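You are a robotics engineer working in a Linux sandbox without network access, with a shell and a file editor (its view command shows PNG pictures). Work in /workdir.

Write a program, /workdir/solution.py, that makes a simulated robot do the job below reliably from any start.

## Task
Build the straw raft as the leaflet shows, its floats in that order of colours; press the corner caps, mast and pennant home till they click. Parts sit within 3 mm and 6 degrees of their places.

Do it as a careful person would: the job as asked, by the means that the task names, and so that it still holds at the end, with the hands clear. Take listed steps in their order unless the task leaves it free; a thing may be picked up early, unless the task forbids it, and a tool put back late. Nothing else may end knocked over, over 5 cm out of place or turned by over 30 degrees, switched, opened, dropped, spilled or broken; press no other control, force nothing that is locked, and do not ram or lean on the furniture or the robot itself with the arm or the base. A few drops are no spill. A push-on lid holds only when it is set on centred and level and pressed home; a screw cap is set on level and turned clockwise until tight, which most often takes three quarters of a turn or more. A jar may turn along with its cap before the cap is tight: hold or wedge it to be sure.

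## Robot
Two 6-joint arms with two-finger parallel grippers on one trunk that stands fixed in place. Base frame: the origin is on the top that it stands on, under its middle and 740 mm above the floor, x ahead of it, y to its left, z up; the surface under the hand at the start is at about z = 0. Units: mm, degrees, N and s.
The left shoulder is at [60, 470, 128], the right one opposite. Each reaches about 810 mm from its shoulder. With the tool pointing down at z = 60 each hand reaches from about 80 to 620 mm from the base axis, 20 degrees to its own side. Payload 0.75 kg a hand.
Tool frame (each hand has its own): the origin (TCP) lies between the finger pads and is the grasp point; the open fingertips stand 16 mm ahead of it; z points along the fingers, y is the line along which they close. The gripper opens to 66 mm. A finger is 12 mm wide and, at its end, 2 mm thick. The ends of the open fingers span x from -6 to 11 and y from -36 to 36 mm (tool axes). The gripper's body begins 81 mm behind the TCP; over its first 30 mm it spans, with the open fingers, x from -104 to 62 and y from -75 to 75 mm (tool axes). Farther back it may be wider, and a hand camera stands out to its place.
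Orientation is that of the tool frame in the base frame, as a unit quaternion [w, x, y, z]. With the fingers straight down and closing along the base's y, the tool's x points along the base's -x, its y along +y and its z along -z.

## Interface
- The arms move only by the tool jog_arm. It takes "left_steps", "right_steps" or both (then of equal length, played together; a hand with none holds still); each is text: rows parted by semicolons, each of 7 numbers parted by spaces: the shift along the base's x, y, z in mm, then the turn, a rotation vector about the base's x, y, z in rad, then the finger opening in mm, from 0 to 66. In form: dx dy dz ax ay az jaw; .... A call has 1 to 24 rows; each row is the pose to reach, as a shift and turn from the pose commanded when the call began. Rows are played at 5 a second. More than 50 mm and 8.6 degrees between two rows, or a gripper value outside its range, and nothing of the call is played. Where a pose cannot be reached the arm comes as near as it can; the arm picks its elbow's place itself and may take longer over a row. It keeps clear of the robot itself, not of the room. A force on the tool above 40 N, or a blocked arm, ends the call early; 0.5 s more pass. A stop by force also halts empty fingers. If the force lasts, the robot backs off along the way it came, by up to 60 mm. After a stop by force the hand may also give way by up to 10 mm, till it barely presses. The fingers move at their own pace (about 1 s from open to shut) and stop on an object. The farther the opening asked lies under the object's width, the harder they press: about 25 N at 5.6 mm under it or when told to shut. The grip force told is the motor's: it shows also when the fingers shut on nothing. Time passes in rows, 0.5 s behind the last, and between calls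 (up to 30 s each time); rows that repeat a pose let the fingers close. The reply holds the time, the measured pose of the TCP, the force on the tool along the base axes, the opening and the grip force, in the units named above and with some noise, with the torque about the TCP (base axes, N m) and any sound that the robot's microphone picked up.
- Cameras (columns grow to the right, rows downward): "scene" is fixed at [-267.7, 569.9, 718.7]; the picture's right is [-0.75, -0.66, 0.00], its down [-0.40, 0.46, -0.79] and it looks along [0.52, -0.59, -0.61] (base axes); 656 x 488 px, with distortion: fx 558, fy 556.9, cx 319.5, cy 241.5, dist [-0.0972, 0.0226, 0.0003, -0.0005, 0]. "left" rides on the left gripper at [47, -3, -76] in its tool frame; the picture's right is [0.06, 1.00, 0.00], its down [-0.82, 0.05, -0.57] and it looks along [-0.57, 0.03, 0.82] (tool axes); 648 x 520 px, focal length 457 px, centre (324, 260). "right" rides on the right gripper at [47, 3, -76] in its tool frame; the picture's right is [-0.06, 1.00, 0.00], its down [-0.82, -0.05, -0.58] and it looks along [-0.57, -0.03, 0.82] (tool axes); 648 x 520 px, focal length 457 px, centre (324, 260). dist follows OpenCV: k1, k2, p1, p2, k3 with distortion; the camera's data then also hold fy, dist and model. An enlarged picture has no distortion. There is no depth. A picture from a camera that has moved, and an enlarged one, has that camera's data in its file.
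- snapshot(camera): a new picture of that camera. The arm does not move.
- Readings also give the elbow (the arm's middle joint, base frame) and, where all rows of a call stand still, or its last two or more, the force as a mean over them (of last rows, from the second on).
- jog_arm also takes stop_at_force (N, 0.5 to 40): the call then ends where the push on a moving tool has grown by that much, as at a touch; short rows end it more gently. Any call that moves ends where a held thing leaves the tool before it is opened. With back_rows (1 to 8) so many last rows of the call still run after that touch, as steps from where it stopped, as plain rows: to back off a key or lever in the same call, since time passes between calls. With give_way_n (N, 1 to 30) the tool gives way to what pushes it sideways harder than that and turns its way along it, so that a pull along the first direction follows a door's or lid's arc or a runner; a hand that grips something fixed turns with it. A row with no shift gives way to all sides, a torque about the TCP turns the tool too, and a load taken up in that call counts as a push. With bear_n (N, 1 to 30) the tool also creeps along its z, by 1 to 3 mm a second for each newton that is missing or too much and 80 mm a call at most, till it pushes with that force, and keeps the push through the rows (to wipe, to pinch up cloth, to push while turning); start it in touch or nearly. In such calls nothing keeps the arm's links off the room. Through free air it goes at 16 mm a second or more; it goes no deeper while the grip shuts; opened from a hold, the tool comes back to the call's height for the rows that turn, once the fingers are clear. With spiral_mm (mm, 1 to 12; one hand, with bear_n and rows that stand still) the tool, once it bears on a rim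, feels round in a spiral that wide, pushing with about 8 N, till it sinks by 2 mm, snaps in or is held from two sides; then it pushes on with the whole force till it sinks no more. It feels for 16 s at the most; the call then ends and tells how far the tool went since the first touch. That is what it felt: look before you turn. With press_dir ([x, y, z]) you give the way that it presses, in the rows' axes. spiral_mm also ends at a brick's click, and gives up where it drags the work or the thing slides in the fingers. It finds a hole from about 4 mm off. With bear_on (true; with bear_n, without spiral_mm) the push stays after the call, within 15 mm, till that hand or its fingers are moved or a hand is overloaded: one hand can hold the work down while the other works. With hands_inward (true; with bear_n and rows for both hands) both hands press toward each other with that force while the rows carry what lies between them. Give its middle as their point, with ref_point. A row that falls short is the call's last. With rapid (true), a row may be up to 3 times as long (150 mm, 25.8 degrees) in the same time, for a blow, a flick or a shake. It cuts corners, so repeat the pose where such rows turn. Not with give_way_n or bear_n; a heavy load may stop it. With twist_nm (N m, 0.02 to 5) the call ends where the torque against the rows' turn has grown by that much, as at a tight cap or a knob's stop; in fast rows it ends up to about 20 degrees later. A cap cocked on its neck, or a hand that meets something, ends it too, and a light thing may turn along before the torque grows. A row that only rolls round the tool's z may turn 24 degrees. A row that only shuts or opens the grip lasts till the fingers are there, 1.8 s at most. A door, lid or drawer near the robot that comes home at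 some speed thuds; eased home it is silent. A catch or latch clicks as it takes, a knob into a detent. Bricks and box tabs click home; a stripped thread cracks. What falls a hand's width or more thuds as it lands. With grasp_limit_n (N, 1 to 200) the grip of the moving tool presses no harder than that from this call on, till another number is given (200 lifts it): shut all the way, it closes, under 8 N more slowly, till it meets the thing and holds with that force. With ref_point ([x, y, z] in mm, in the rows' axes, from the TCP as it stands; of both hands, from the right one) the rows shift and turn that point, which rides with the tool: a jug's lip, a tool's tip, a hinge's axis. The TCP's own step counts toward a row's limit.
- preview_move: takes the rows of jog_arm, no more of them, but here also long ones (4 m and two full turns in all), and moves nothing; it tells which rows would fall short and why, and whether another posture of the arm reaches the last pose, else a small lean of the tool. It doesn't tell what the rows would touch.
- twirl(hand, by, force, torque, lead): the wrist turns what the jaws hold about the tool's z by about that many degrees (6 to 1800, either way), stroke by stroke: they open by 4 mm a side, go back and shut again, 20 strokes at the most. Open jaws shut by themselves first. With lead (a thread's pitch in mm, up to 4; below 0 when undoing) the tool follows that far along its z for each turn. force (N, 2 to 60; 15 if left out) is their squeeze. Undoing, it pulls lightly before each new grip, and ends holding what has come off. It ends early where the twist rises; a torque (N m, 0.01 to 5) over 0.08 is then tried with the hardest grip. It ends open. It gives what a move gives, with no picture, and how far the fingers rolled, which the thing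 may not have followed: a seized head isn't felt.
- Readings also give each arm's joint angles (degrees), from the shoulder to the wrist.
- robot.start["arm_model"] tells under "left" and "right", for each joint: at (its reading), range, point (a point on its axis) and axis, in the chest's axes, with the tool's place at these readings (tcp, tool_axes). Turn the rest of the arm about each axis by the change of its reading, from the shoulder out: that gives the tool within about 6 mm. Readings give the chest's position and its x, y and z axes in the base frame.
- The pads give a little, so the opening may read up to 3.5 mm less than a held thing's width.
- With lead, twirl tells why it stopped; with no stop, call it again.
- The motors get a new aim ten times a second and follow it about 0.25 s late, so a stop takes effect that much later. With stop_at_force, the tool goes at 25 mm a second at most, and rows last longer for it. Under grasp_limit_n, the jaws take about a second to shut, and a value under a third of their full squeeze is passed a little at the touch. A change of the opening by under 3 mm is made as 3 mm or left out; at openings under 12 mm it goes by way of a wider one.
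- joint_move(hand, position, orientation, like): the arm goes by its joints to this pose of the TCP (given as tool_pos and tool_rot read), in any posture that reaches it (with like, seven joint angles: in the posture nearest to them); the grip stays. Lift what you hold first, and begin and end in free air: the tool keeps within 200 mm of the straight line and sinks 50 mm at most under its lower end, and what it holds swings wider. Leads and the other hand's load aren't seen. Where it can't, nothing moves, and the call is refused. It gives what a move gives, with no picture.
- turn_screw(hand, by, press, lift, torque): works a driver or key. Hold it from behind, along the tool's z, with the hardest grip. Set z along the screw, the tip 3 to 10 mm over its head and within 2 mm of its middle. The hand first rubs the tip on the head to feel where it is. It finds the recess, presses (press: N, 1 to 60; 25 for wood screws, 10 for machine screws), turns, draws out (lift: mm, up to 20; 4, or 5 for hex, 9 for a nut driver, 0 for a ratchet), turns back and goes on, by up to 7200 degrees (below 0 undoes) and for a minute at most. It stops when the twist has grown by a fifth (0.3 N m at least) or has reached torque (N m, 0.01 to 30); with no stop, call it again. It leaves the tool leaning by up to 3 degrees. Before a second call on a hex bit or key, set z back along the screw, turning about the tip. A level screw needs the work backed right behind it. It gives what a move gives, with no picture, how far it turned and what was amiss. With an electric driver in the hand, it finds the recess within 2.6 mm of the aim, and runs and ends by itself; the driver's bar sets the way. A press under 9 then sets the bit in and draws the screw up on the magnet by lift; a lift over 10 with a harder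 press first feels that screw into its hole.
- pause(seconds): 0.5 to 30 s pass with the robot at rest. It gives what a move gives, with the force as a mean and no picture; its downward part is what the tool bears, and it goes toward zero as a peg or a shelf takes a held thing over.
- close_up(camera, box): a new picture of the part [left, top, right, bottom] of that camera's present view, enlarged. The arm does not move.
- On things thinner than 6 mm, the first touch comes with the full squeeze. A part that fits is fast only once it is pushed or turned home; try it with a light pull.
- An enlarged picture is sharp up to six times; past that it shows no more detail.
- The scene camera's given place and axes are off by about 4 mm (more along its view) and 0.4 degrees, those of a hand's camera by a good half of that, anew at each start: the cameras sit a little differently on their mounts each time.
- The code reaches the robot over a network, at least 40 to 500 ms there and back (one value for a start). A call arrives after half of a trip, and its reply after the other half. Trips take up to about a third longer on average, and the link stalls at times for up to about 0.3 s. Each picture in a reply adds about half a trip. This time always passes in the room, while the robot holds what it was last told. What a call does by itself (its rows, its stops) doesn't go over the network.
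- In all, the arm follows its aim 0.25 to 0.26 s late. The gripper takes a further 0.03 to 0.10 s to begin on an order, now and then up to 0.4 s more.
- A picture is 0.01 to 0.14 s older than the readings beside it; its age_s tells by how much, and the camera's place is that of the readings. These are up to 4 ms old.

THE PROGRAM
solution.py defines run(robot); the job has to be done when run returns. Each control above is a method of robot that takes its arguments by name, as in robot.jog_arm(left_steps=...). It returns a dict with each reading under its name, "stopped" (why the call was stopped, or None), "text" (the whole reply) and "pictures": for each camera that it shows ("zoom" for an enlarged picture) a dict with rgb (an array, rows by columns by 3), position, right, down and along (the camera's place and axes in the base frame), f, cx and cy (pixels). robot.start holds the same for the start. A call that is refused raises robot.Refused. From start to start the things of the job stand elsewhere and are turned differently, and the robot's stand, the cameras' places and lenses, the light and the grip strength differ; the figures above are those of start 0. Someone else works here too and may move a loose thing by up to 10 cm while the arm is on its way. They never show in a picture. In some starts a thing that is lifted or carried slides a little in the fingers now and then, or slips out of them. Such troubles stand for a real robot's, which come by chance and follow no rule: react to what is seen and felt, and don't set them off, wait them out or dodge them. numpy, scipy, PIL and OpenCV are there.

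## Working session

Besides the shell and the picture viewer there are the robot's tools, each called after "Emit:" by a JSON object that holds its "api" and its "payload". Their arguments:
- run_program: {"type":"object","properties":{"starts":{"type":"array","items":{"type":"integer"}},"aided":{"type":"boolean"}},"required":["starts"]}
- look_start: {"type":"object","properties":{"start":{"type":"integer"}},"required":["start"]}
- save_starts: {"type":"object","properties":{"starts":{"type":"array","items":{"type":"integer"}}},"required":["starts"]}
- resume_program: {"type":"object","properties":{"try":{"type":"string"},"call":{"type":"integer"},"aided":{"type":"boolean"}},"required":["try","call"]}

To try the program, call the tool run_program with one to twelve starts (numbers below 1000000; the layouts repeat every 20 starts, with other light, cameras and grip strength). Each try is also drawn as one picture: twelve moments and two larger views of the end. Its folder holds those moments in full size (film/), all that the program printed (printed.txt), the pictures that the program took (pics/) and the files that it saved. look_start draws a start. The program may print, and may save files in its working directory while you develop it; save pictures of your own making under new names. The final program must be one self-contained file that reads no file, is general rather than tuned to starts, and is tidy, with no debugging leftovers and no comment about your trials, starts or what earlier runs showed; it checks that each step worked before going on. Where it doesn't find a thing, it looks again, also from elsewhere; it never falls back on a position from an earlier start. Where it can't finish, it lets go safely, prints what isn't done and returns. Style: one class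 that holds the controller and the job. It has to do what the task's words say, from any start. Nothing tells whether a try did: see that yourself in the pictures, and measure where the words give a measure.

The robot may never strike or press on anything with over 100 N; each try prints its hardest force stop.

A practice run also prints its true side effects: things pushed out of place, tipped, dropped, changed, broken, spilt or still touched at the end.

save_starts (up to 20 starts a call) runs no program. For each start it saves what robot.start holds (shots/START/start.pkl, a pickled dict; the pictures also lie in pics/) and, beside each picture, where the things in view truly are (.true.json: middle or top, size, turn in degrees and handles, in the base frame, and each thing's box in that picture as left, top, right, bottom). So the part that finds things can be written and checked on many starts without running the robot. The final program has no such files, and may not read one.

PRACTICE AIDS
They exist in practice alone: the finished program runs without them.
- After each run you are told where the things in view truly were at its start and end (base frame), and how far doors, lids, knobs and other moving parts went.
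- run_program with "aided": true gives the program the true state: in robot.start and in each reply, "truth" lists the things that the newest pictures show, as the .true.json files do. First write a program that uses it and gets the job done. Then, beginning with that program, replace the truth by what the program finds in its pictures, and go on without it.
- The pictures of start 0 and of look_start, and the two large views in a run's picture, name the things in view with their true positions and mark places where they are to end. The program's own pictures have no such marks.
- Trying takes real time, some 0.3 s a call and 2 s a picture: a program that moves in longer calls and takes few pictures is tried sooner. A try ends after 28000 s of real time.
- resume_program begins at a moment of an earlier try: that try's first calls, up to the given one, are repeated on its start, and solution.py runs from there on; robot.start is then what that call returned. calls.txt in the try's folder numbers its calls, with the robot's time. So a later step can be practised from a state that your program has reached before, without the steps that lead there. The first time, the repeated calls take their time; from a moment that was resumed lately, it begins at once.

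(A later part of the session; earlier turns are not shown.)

```bash
cd /workdir; cmp solution.py dev/final_c.py && echo same; wc -l solution.py; ls runs | tail -20; ls runs/036_start156 | head; ls runs/036_start156/pics | wc -l; cat runs/036_start156/printed.txt | tail -40
```

```text
same
1950 solution.py
031_start159
032_start102
032_start104
032_start133
032_start135
033_start135
034_start135
035_start135
036_start142
036_start144
036_start145
036_start146
036_start149
036_start151
036_start155
036_start156
036_start160
036_start161
036_start173
036_start179
calls.txt
film
film.png
pics
printed.txt
solution.py
366
Trying again: the sail caught 113 mm above its seat.
Trying again: the sail caught 113 mm above its seat.
Trying again: the sail caught 113 mm above its seat.
Trying again: the sail caught 114 mm above its seat.
Trying again: the sail caught 114 mm above its seat.
Trying again: the sail caught 114 mm above its seat.
Trying again: the sail caught 114 mm above its seat.
Trying again: the sail caught 114 mm above its seat.
Trying again: the sail caught 113 mm above its seat.
Stopped: the sail would not go in.
Not done: sail, pennant.
```

```bash
cd /workdir; cat src/e_job.py | head -520
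```

```text
# ---------------------------------------------------------------- the controller and the job

WOBBLE = doubt_of(0.25, 0.04)       # what the arm's model leaves unexplained, anew in each posture
TINY = doubt_of(0.02, 0.005)
SHOVED = doubt_of((2, 2, 0.05), (0.03, 0.03, 1))    # how far the raft may slide as a part goes in
HARDEST = 33                        # the force reading at which a press ends
BACK_OFF = 55                       # from a grip to the pose where the hand looks at it
LIFT = 40                           # how far a part is raised before it is carried
HOVER = 36                          # from where a fit begins up to where the part is measured
TALLEST = 170                       # a hand that searches keeps above this
ASTRAY, ASKEW = 2.4, 3.3            # how far from its seat a part may seem to be
REACH = 800                         # what lies farther from the base is no part of the job
REGRIP = 9                          # the cost of putting a part down on its way

# Where the cameras are aimed in a search: for the frame (in the base frame), and for parts (round the board's origin).
FRAME_SPOTS = [(330, 50), (250, -100), (250, 150), (400, -50), (400, 150)]
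SEARCH_SPOTS = [(-130, -260), (-100, 240), (-230, -60), (30, -260), (-230, 130), (-250, -270), (60, 170),
                (-80, -400), (60, -80), (-250, 290), (80, -380), (-340, -160), (-330, 100), (20, 350)]


class RaftBuilder:
    """The estimate of the scene, the control of both arms, and the job. Troubles are raised as RuntimeError."""

    def __init__(self, robot):
        self.robot, self.dice = robot, np.random.default_rng(0)
        self.troubles = RuntimeError, robot.Refused, np.linalg.LinAlgError
        self.nodes, self.doubt = [], np.zeros((0, 0))
        self.arms = [self.new_arm(name) for name in SHOULDERS]
        names = ["frame", "board", "leaflet"] + [seat.name for seats in STEPS for seat in seats]
        self.things = [self.new_node(name=name, kind=KINDS[name], free=KINDS[name].free, known=False, sure=False,
                                     seat=None, eye=None, width=0.0, tries=0, clicked=False, pushed=0)
                       for name in names]
        self.frame, self.board, self.leaflet, *self.parts = self.things
        self.fitting = None
        self.note(robot.start)

    # ------------------------------------------------------------ the estimate
    # Each node has a pose in its parent's frame and six rows in one covariance matrix.

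    def new_node(self, place=np.eye(4), parent=None, doubt=TINY, free=np.eye(6), **more):
        slot = slice(len(self.doubt), len(self.doubt) + 6)
        self.doubt = block_diag(self.doubt, doubt)
        self.nodes.append(Record(slot=slot, pose=place, parent=parent, rates=np.eye(6), free=free, **more))
        return self.nodes[-1]

    def new_arm(self, name):
        base = self.new_node(at(*SHOULDERS[name]), None, doubt_of(7, 0.6))
        chain = self.new_node(parent=base, doubt=np.eye(6) * 2.5 ** 2)
        tool = self.new_node(parent=chain, doubt=WOBBLE)
        camera = self.new_node(mount_of(name), tool, doubt_of(2.5, 0.3))
        return Record(name=name, base=base, chain=chain, tool=tool, camera=camera, readings=np.zeros(6),
                      offsets=np.zeros(6), q=np.zeros(6), slack=np.zeros(6), force=np.zeros(3), width=OPEN, jaw=OPEN,
                      held=None, wood=None, refusals=[])

    def note(self, reply):
        """Takes in the readings of a reply."""
        if self.fitting and any(sound in str(reply.get("heard")) for sound in ("snap", "click")):
            self.fitting.clicked = True
        for arm in self.arms:
            w, *xyz = reply[f"{arm.name}_tool_rot"]
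            shift = np.subtract(reply[f"{arm.name}_tool_pos"], SHOULDERS[arm.name])
            before, arm.readings = arm.readings, joints_for(pose(Rotation.from_quat([*xyz, w]).as_matrix(), shift))
            arm.width, arm.force = reply[f"{arm.name}_gripper_width"], np.array(reply[f"{arm.name}_force"])
            kept, slot = np.exp(-np.abs(arm.readings - before).max() / 15), arm.tool.slot
            arm.tool.pose = step(kept * unstep(arm.tool.pose))
            self.doubt[slot] *= kept
            self.doubt[:, slot] *= kept
            self.doubt[slot, slot] += (1 - kept ** 2) * WOBBLE
            self.refresh(arm)
        return reply

    def refresh(self, arm):
        arm.q = arm.readings + arm.offsets
        *joints, arm.chain.pose = links(arm.q)
        arm.chain.rates = np.radians([adjoint(inv(arm.chain.pose) @ joint)[:, 3 + axis]
                                      for joint, axis in zip(joints, JOINT_AXES)]).T

    def where(self, node):
        return np.eye(4) if node is None else self.where(node.parent) @ node.pose

    def rates_of(self, node):
        """How a node's pose in the room changes with each entry of the estimate."""
        if node is None:
            return np.zeros((6, len(self.doubt)))
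        rates = adjoint(inv(node.pose)) @ self.rates_of(node.parent)
        rates[:, node.slot] += node.rates
        return rates

    def between(self, origin, node):
        """A node's pose as seen from another, and its rates."""
        T = inv(self.where(origin)) @ self.where(node)
        return T, node.free @ (self.rates_of(node) - adjoint(inv(T)) @ self.rates_of(origin))

    def doubt_between(self, origin, node):
        rates = self.between(origin, node)[1]
        return rates @ self.doubt @ rates.T + TINY

    def absorb(self, origin, node, T, info):
        """Moves the estimate so that the node lies at T from the origin, and shrinks the doubt by that information."""
        rates = self.between(origin, node)[1]
        spread, seen = self.doubt @ rates.T, self.doubt_between(origin, node)
        for _ in range(2):
            change = spread @ np.linalg.solve(seen, unstep(inv(self.between(origin, node)[0]) @ T))
            for other in self.nodes:
                other.pose = other.pose @ step(change[other.slot])
            for arm in self.arms:
                arm.offsets = arm.offsets + change[arm.chain.slot]
                self.refresh(arm)
        self.doubt -= spread @ np.linalg.solve(np.eye(6) + info @ seen, info) @ spread.T
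        self.doubt = (self.doubt + self.doubt.T) / 2

    def put(self, thing, T, doubt, parent=None):
        """Begins a thing's estimate anew."""
        thing.pose, thing.parent, thing.known = T, parent, True
        self.doubt[thing.slot] = self.doubt[:, thing.slot] = 0
        self.loosen(thing, doubt)

    def attach(self, thing, parent):
        """From now on the thing goes where that parent goes."""
        T, rates = self.between(parent, thing)
        spread = rates @ self.doubt
        self.doubt[thing.slot], self.doubt[:, thing.slot] = spread, spread.T
        self.doubt[thing.slot, thing.slot] = spread @ rates.T
        thing.pose, thing.parent = T, parent

    def loosen(self, thing, doubt):
        self.doubt[thing.slot, thing.slot] += thing.free @ doubt @ thing.free

    def other(self, arm):
        return self.arms[arm is self.arms[0]]

    def holder(self, thing):
        return next((arm for arm in self.arms if arm.held is thing), None)

    # ------------------------------------------------------------ seeing

    def fingers(self, width):
        """The fingers' shapes with their poses in the tool's frame."""
        return [(part, at(0, side * width / 2, 0)) for side, parts in FINGERS.items() for part in parts]

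    def limbs(self, arm):
        joints, tool = [arm.base.pose @ joint for joint in links(arm.q)], self.where(arm.tool)
        return [(ARM_BASE, arm.base.pose), (UPPER_ARM, joints[1]), (FOREARM, joints[3]), (PALM, tool),
                *[(part, tool @ T) for part, T in self.fingers(arm.width)]]

    def hiders(self, camera, but=(), arms=None):
        """All that may stand in a camera's way."""
        shapes = [(t.kind.body, self.where(t), t.name == "cap") for t in self.things if t.known and t not in but]
        shapes += [(part, T, True) for arm in arms or self.arms for part, T in self.limbs(arm)]
        return [(part, inv(camera) @ T, black) for part, T, black in shapes + [(TRUNK, np.eye(4), True)]]

    def view_of(self, arm, picture):
        rgb = cv2.GaussianBlur(picture["rgb"].astype(np.float32), (0, 0), 0.6)
        view = Record(arm=arm, rgb=rgb, size=np.array(rgb.shape[1::-1]), f=picture["f"], zoom=1.0,
                      centre=np.array([picture["cx"], picture["cy"]]) - 0.5, wood=arm.wood)
        if self.board.known:
            camera = self.where(arm.camera)
            spots = carry(self.where(self.board), BOARD_SPOTS)
            if any(thing.seat for thing in self.parts):     # the floats shade the board under them
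                spots = spots[np.abs(carry(inv(self.frame.pose), spots)).max(1) > 102]
            spots = carry(inv(camera), spots)
            spots = spots[in_picture(view, spots)]
            spots = spots[~hidden(self.hiders(camera), spots)]
            if len(spots) > 15:
                view.wood = arm.wood = np.median(read(rgb, project(view, spots)), axis=0)
        if view.wood is None:
            view.wood = wood_of(rgb)
        return view

    def look(self, arm):
        return self.view_of(arm, self.robot.snapshot(camera=arm.name)["pictures"][arm.name])

    def look_closely(self, wide, point, radius):
        """An enlarged picture of the room round a point of the wide one, in the same light."""
        seen = carry(inv(self.where(wide.arm.camera)), point)
        half = wide.size * min(max(radius * wide.f / seen[2] / wide.size[1], 0.1), 0.5)
        middle = np.clip(project(wide, seen), half, wide.size - half)
        left, top, right, bottom = (int(edge) for edge in (*(middle - half), *(middle + half)))
        reply = self.robot.close_up(camera=wide.arm.name, box=[left, top, right, bottom])
        picture = reply["pictures"]["zoom"]
        rgb = cv2.GaussianBlur(picture["rgb"].astype(np.float32), (0, 0), 1.0)
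        gain = np.median(rgb, axis=(0, 1)) / np.maximum(np.median(wide.rgb[top:bottom, left:right], axis=(0, 1)), 1)
        return Record(arm=wide.arm, rgb=rgb, size=np.array(rgb.shape[1::-1]), f=picture["f"], wood=wide.wood * gain,
                      centre=np.array([picture["cx"], picture["cy"]]) - 0.5, zoom=picture["f"] / wide.f)

    def track(self, view, thing, doubts=(TINY,), match=None):
        """Measures a thing near its estimate, adding each doubt in turn till it fits.
        True if it is there, False if it should show and doesn't, None if too little of it can show."""
        camera, verdict = view.arm.camera, None
        hiders = self.hiders(self.where(camera), [thing])
        for doubt in doubts:
            fit = fit_edges(view, thing.kind, self.between(camera, thing)[0],
                            self.doubt_between(camera, thing) + doubt, hiders)
            if fit is None:
                break
            if fit.match > (match or thing.kind.match):
                self.loosen(thing, doubt)
                self.absorb(camera, thing, fit.pose, fit.info * thing.kind.trust)
                return True
            verdict = False
        return verdict

    def swap_ends(self, view, thing):
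        """Swaps a thing's ends in the estimate if the picture fits it better so. True if it did."""
        kind, camera = thing.kind, view.arm.camera
        if kind.flip is None:
            return False
        T, hiders = self.between(camera, thing)[0], self.hiders(self.where(camera), [thing])
        fits = [fit_edges(view, kind, T @ turn, doubt_of(0.3, 0.5), hiders) for turn in (np.eye(4), kind.flip)]
        now, swapped = (fit.worth + darker_pit(view, kind, fit.pose, hiders) if fit else 0 for fit in fits)
        if swapped < now + (0.09 if thing.sure else 0.02):
            return False
        doubt = doubt_at(self.doubt_between(thing.parent, thing), kind.flip) + doubt_of(1, 1)
        self.put(thing, thing.pose @ kind.flip, doubt, thing.parent)
        return True

    def ground(self, thing):
        """A map of what that thing may lie on."""
        if thing is self.frame:
            return np.full(CELLS, BOARD_TOP, np.float32)
        raft = [(t.kind.body, self.where(t)) for t in self.things if t.seat or t is self.frame]
        return relief([(self.board.kind.floor, self.where(self.board))] + raft)

    def find(self, view, thing):
        """Looks in the whole picture for a thing of that kind besides the known ones: its pose, doubt and fit."""
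        kind, camera, ground = thing.kind, self.where(view.arm.camera), self.ground(thing)
        hiders = self.hiders(camera, [thing])
        alike = [t.kind.body for t in self.things if t.kind.colour == kind.colour or t is self.leaflet]
        like = likeness(view, view.rgb, kind.colour)
        if kind.colour == "white":
            like *= board_in(view)
        like[silhouette(view, [h for h in hiders if h[2] or any(h[0] is body for body in alike)])] = 0.3
        mask = cv2.morphologyEx((like > 0.5).astype(np.uint8), cv2.MORPH_CLOSE, np.ones((5, 5)))
        _, labels, stats, middles = cv2.connectedComponentsWithStats(mask)
        for label in 1 + np.argsort(-stats[1:, 4])[:12]:
            ray = camera[:3, :3] @ sight_lines(view, middles[[label]])[0]
            far = camera[2, 3] / max(-ray[2], 0.05)
            area, spot = stats[label, 4] * (far / view.f) ** 2, camera[:3, 3] + far * ray
            if 0.1 < area / kind.area < 6 and np.linalg.norm(spot) < REACH:
                found = self.explain(view, thing, like, np.argwhere(labels == label)[:, ::-1], ground, hiders)
                if found:
                    return found
        return None

    def explain(self, view, thing, like, blob, ground, hiders):
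        """The way of resting that explains a blob of pixels best; None if none does, or if too much is hidden."""
        kind, camera, options = thing.kind, self.where(view.arm.camera), []
        for number, rest in enumerate(kind.rests):
            first, cover = guess_pose(view, kind, rest, camera, like, blob, ground, self.dice)
            middle = at(*carry(first, kind.centre))
            for turn in kind.turns if cover > 0.5 else ():
                T = middle @ about(2, turn) @ inv(middle) @ first
                probes = carry(inv(camera) @ T, kind.probes)
                if np.mean(in_picture(view, probes) & ~hidden([h for h in hiders if h[2]], probes)) < kind.shown:
                    if number == 0:
                        return None
                    continue
                doubt = doubt_of(12, 3) if thing is self.frame else resting_doubt(kind, T, ground)
                fit = fit_edges(view, kind, inv(camera) @ T, doubt, hiders)
                if fit and fit.match > kind.match + 0.15:
                    worth = fit.worth + 0.5 * explained(view, blob, carry(fit.pose, kind.probes)) + 0.03 * (number == 0)
                    options.append(Record(pose=T, doubt=doubt, fit=fit, worth=worth))
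            if options and options[-1].fit.match > 0.85 and view.zoom == 1:
                break
        return max(options, key=lambda option: option.worth, default=None)

    def discover(self, view, thing):
        """Finds a part in the picture and takes it into the estimate. How a cap lies is told from close up."""
        found = self.find(view, thing)
        if found and thing.name == "cap":
            view = self.look_closely(view, carry(found.pose, thing.kind.centre), 22)
            found = self.find(view, thing)
        if not found:
            return False
        self.put(thing, found.pose, found.doubt)
        thing.known = self.refit(view, thing, found.fit.pose)
        thing.sure, thing.eye = False, self.where(view.arm.camera)[:3, 3]
        if thing.known:
            self.swap_ends(view, thing)
        return thing.known

    def refit(self, view, thing, start):
        """Measures a thing that was found at that pose in the camera's frame."""
        camera = view.arm.camera
        fit = fit_edges(view, thing.kind, self.between(camera, thing)[0], self.doubt_between(camera, thing),
                        self.hiders(self.where(camera), [thing]), start)
        if fit is None or fit.match < thing.kind.match:
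            return False
        self.absorb(camera, thing, fit.pose, fit.info)
        return True

    def find_frame(self, view):
        """Finds the frame anywhere in the picture, be it new, or moved, or seen by an arm that is still far off."""
        found, was_known = self.find(view, self.frame), self.frame.known
        if not found:
            return False
        twin = HALF_TURNS[int(found.pose[:3, 0] @ self.frame.pose[:3, 0] < 0)]
        if not was_known:
            self.put(self.frame, found.pose @ twin, doubt_of((30, 30, 0.05), (0.02, 0.02, 5)))
        seen = self.refit(view, self.frame, found.fit.pose @ twin)
        self.frame.known = seen or was_known
        return seen

    def confirm(self, view, thing):
        """Measures a loose part. It is lost if it doesn't show, and sure once it shows from a second side."""
        middle, eye = carry(self.where(thing), thing.kind.centre), self.where(view.arm.camera)[:3, 3]
        second = not thing.sure and angle(eye - middle, thing.eye - middle) > thing.kind.aside
        seen = self.track(view, thing, (TINY, doubt_of(3, 4)))
        if seen and second and thing.name == "cap":
            view = self.look_closely(view, middle, 22)
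            seen = self.track(view, thing, (doubt_of(0.7, 1),), match=0.7)
        if seen and second:
            thing.sure = not self.swap_ends(view, thing)
        thing.known = seen is not False

    def scan(self, view):
        """Measures all that the picture shows, and finds what is missing."""
        for thing in self.things:
            if thing.known and (thing.seat or thing not in self.parts):
                self.track(view, thing)
            elif thing.known and not self.holder(thing):
                self.confirm(view, thing)
        absent = set()
        for thing in self.parts:
            if not thing.known and thing.name not in absent and not self.discover(view, thing):
                absent.add(thing.name)

    # ------------------------------------------------------------ moving

    def posture(self, arm, tools):
        return joints_for(inv(arm.base.pose) @ tools @ inv(arm.tool.pose))

    def tools(self, arm, q):
        return arm.base.pose @ links(q)[-1] @ arm.tool.pose

    def awkward(self, arm, postures):
        """The strain of these postures; it counts for more near those at which a move fell short."""
        return strain(postures) + sum(15 * np.exp(-(((postures - q) / ALIKE) ** 2).sum(-1)) for q in arm.refusals)

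    def jog(self, arm, rows, **options):
        text = "; ".join(" ".join(f"{number:.5f}" for number in (*row, arm.jaw)) for row in rows)
        reply = self.note(self.robot.jog_arm(**{f"{arm.name}_steps": text}, **options))
        if arm.held and arm.width < arm.held.width - 5:
            lost, arm.held = arm.held, None
            self.attach(lost, None)
            lost.known = False
            raise RuntimeError(f"the {lost.name} slipped out of the {arm.name} hand")
        if reply["stopped"] or "out of reach" in reply["text"]:
            arm.slack = np.zeros(6)
            arm.refusals += [] if reply["stopped"] else [arm.q]
            raise RuntimeError(f"the {arm.name} arm was stopped: {reply['stopped'] or 'out of reach'}")
        return reply

    def play(self, arm, path, rest=0, pace=40):
        """Moves through these postures. Each joint's command leads it by its friction, the way it is to go."""
        last, aims = arm.readings, [arm.readings + arm.slack * FRICTION]
        for goal in np.array(path) - arm.offsets:
            change, last = goal - last, goal
            arm.slack = np.where(np.abs(change) > TURNABOUT, np.sign(change),
                                 np.clip(arm.slack + change / FRICTION, -1, 1))
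            aim = goal + arm.slack * FRICTION
            strides = np.abs(steps_between(links(np.linspace(aims[-1], aim, 9))[-1]))
            count = 8 * max(np.linalg.norm(strides[:, :3], axis=1).max() / pace,
                            np.linalg.norm(strides[:, 3:], axis=1).max() / np.radians(7.5))
            aims += list(np.linspace(aims[-1], aim, int(count) + 2)[1:])
        poses = links(aims + aims[-1:] * rest)[-1]
        for first in range(0, len(poses) - 1, 22):
            self.jog(arm, np.vstack([steps_between(np.array([poses[first], T])) for T in poses[first + 1:first + 23]]))

    def line(self, arm, start, goal, spacing=20):
        """The postures along a straight way of the tool, after its start."""
        count = int(np.linalg.norm(goal[:3, 3] - start[:3, 3]) / spacing) + 1
        turn = unstep(inv(start) @ goal)[3:]
        return [self.posture(arm, pose(start[:3, :3], start[:3, 3] + part * (goal - start)[:3, 3])
                             @ step(np.r_[0, 0, 0, part * turn])) for part in np.arange(1, count + 1) / count]

    def shift(self, arm, by, rest=0, spacing=12):
        """Moves the tool straight, as far as the arm reaches."""
        now = self.where(arm.tool)
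        path = [q for q in self.line(arm, now, at(*by) @ now, spacing) if q[2] > 27]
        if path:
            self.play(arm, path, rest)

    def set_jaw(self, arm, opening, rows=2, **options):
        arm.jaw = opening
        self.jog(arm, np.zeros((rows, 6)), **options)

    def ease(self, arm, goal, way, short, points, stride=2.5, free=True):
        """Brings the tool along a way to stand that far short of the goal, steering the given points of it by its
        readings. Plain shifts in short steps keep the joints' friction steady, so it turns only if it has to and is
        free to. It ends early where it is held up. Gives how far it is from the goal, along the way and across."""
        lag, start_force = 0.0, arm.force @ way
        left, across, skew = self.offset(arm, goal, way, points)
        for _ in range(40):
            if free and left - short > 25:
                start_force = arm.force @ way
            if left < short + 0.8 or lag > 11 or lag > 2 and arm.force @ way - start_force > 12:
                break
            advance, astray = min(max(stride, 0.4 * (left - short - 10)), 25), np.linalg.norm(across)
            if free and left - short > 6 and (skew > 0.9 or left - short > 12 and (skew > 0.6 or astray > 3)):
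                advance = max(advance, 4)
                self.play(arm, [self.posture(arm, at(*way * (left - advance)) @ goal)])
            else:
                advance *= 0.5 if free and astray > 2 else 1
                self.nudge(arm, -way * advance - across * (0.75 if free else 0.4) * min(1, 2.5 / (astray + 0.01)))
            before, (left, across, skew) = left, self.offset(arm, goal, way, points)
            lag = max(lag + advance - max(before - left, 0) * 2, 0)
        return left, np.linalg.norm(across) + skew

    def nudge(self, arm, by):
        """A plain shift of the tool, with a lead for the waist's friction where that turns about."""
        tool, before = self.where(arm.tool), arm.q
        sideways = np.cross(UP, tool[:3, 3] - arm.base.pose[:3, 3])
        wish, waist = by @ unit(sideways), arm.slack[0]
        if abs(wish) < 0.25:
            by = by - wish * unit(sideways)
        else:
            by = by + 0.6 * (np.sign(wish) - waist) * np.radians(FRICTION[0]) * sideways
            waist = np.sign(wish)
        asked = self.posture(arm, at(*by) @ tool) - before
        self.jog(arm, [np.r_[by, 0, 0, 0]])
        gone = arm.q - before
        arm.slack = np.where(np.abs(gone) > 0.2, np.sign(gone), np.clip(arm.slack + asked / FRICTION, -1, 1))
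        arm.slack[0] = np.sign(gone[0]) if abs(gone[0]) > 0.2 else waist

    def offset(self, arm, goal, way, points):
        """How far these points of the tool are from their goal along the way, their shift across it, and their skew."""
        tool = self.where(arm.tool)
        off = carry(tool, points) - carry(goal, points)
        across = off - np.outer(off @ way, way)
        lean = max(angle(tool[:3, axis], goal[:3, axis]) for axis in range(3))
        return off.mean(0) @ way, across.mean(0), max(np.linalg.norm(across - across.mean(0), axis=1).max(), lean - 0.7)

    def heights(self, but=None):
        """A map of all that stands in the room, but for what is held."""
        shapes = [(t.kind.body, self.where(t)) for t in self.things if t.known and t is not but and not self.holder(t)]
        top = relief(shapes + [(TRUNK, np.eye(4))] + [(ARM_BASE, arm.base.pose) for arm in self.arms])
        top[:, [0, -1]] = 900       # nothing is to pass the map's sides
        return top

    def hand_points(self, arm):
        load = [carry(arm.held.pose, arm.held.kind.cloud)] if arm.held else []
        return np.vstack([paired(np.vstack([FINGER_POINTS[::4], ROOT_POINTS]), arm.held.width if arm.held else OPEN),
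                          PALM_POINTS, *load])

    def arm_points(self, arm, q):
        """A few points all over an arm in that posture, with what it holds."""
        joints, (finger, palm, upper, fore) = arm.base.pose @ np.array(links(q)), COARSE_POINTS
        load = [carry(arm.held.pose, arm.held.kind.cloud[::6])] if arm.held else []
        hand = np.vstack([paired(finger, arm.width), paired(ROOT_POINTS[::6], arm.width), palm, *load])
        return np.vstack([carry(joints[-1], hand), carry(joints[1], upper), carry(joints[3], fore)])

    def gap(self, arm, q, others):
        return cdist(self.arm_points(arm, q), others).min()

    def route(self, arm, goal, floor=0, margin=14):
        """Postures that lead to the goal clear of everything: straight up, across, and straight down."""
        top, hand = np.maximum(widened(self.heights(), margin), floor), self.hand_points(arm)
        others = self.arm_points(self.other(arm), self.other(arm).q)
        least, room = min(30, self.gap(arm, arm.q, others) - 2), max(ELBOW_ROOM, elbow_out(arm.q) + 1)

        def apart(postures):
            return all(elbow_out(q) < room and self.gap(arm, q, others) > least for q in postures)

        def free(a, b):
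            postures = np.linspace(a, b, int(np.abs(b - a).max() / 1.5) + 2)
            return headroom(top, carry(self.tools(arm, postures), hand)).min() > 12 and apart(postures[1::2])

        def ways_up(q):
            tool = self.tools(arm, q)
            straight = [[q] + (self.line(arm, tool, at(0, 0, rise) @ tool, 30) if rise else [])
                        for rise in (0, 15, 30, 50, 80, 120, 170, 230)]
            swung = [list(q + np.outer(range(count), swing)) for swing in SWINGS for count in (4, 6, 9, 13, 18)]
            straight, swung = ([way for way in ways if within(way[1:]) and apart(way[1:]) and free(way[-1], way[-1])]
                               for ways in (straight, swung))
            return straight + (swung if len(straight) < 3 else [])

        pairs = sorted(product(ways_up(arm.q), ways_up(goal)), key=lambda pair: len(pair[0]) + len(pair[1]))
        if not apart([goal]):
            return None
        for attempt in range(len(pairs) + 150 if pairs else 0):
            up, down = pairs[attempt % len(pairs)]
            corners = [up[-1], down[-1]]
            if attempt >= len(pairs):
                spread = np.array([25, 20, 20, 20, 25, 30]) * (0.3 + attempt / 120)
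                corners.insert(1, self.dice.normal((up[-1] + down[-1]) / 2 - (0, 0.6 * spread[1], 0, 0, 0, 0), spread))
            if within(corners[1:]) and all(free(a, b) for a, b in zip(corners, corners[1:])):
                return up[1:] + corners[len(up) == 1:] + down[::-1][len(down) == 1:]
        return self.route(arm, goal, floor, margin - 6) if margin > 6 else None

    def travel(self, arm, tool, floor=0):
        """Takes the tool to that pose, first clearing the other arm away if it has to."""
        goal = self.posture(arm, tool)
        if not np.isfinite(strain(goal)):
            raise RuntimeError(f"the {arm.name} arm does not reach the place")
        path = self.route(arm, goal, floor)
        if path is None:
            self.park(self.other(arm))
            path = self.route(arm, goal, floor)
        if path is None:
            raise RuntimeError(f"the {arm.name} arm has no free way")
        self.follow(arm, path)

    def follow(self, arm, path):
        arm.jaw = arm.jaw if arm.held else OPEN
        self.play(arm, path, rest=2)

    def park(self, arm, floor=0):
        side = np.sign(SHOULDERS[arm.name][1])
        for height, place in product((floor, 0), ((230, 400 * side, 250), (300, 330 * side, 260))):
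            path = self.route(arm, self.posture(arm, at(*place) @ about(2, -60 * side) @ about(1, 150)), height)
            if path:
                return self.follow(arm, path)
        raise RuntimeError(f"the {arm.name} arm cannot get out of the way")

    def station(self, arm, point, marks, distances, turns=range(-60, 61, 20), floor=0, keep_off=(), but=()):
        """Takes a hand's camera to where it sees these sets of marks best, aimed at the point and clear of the other
        arm's coming postures. False if there is no such place."""
        other, mount = self.other(arm), arm.camera.pose
        towards = heading(point - arm.base.pose[:3, 3])
```

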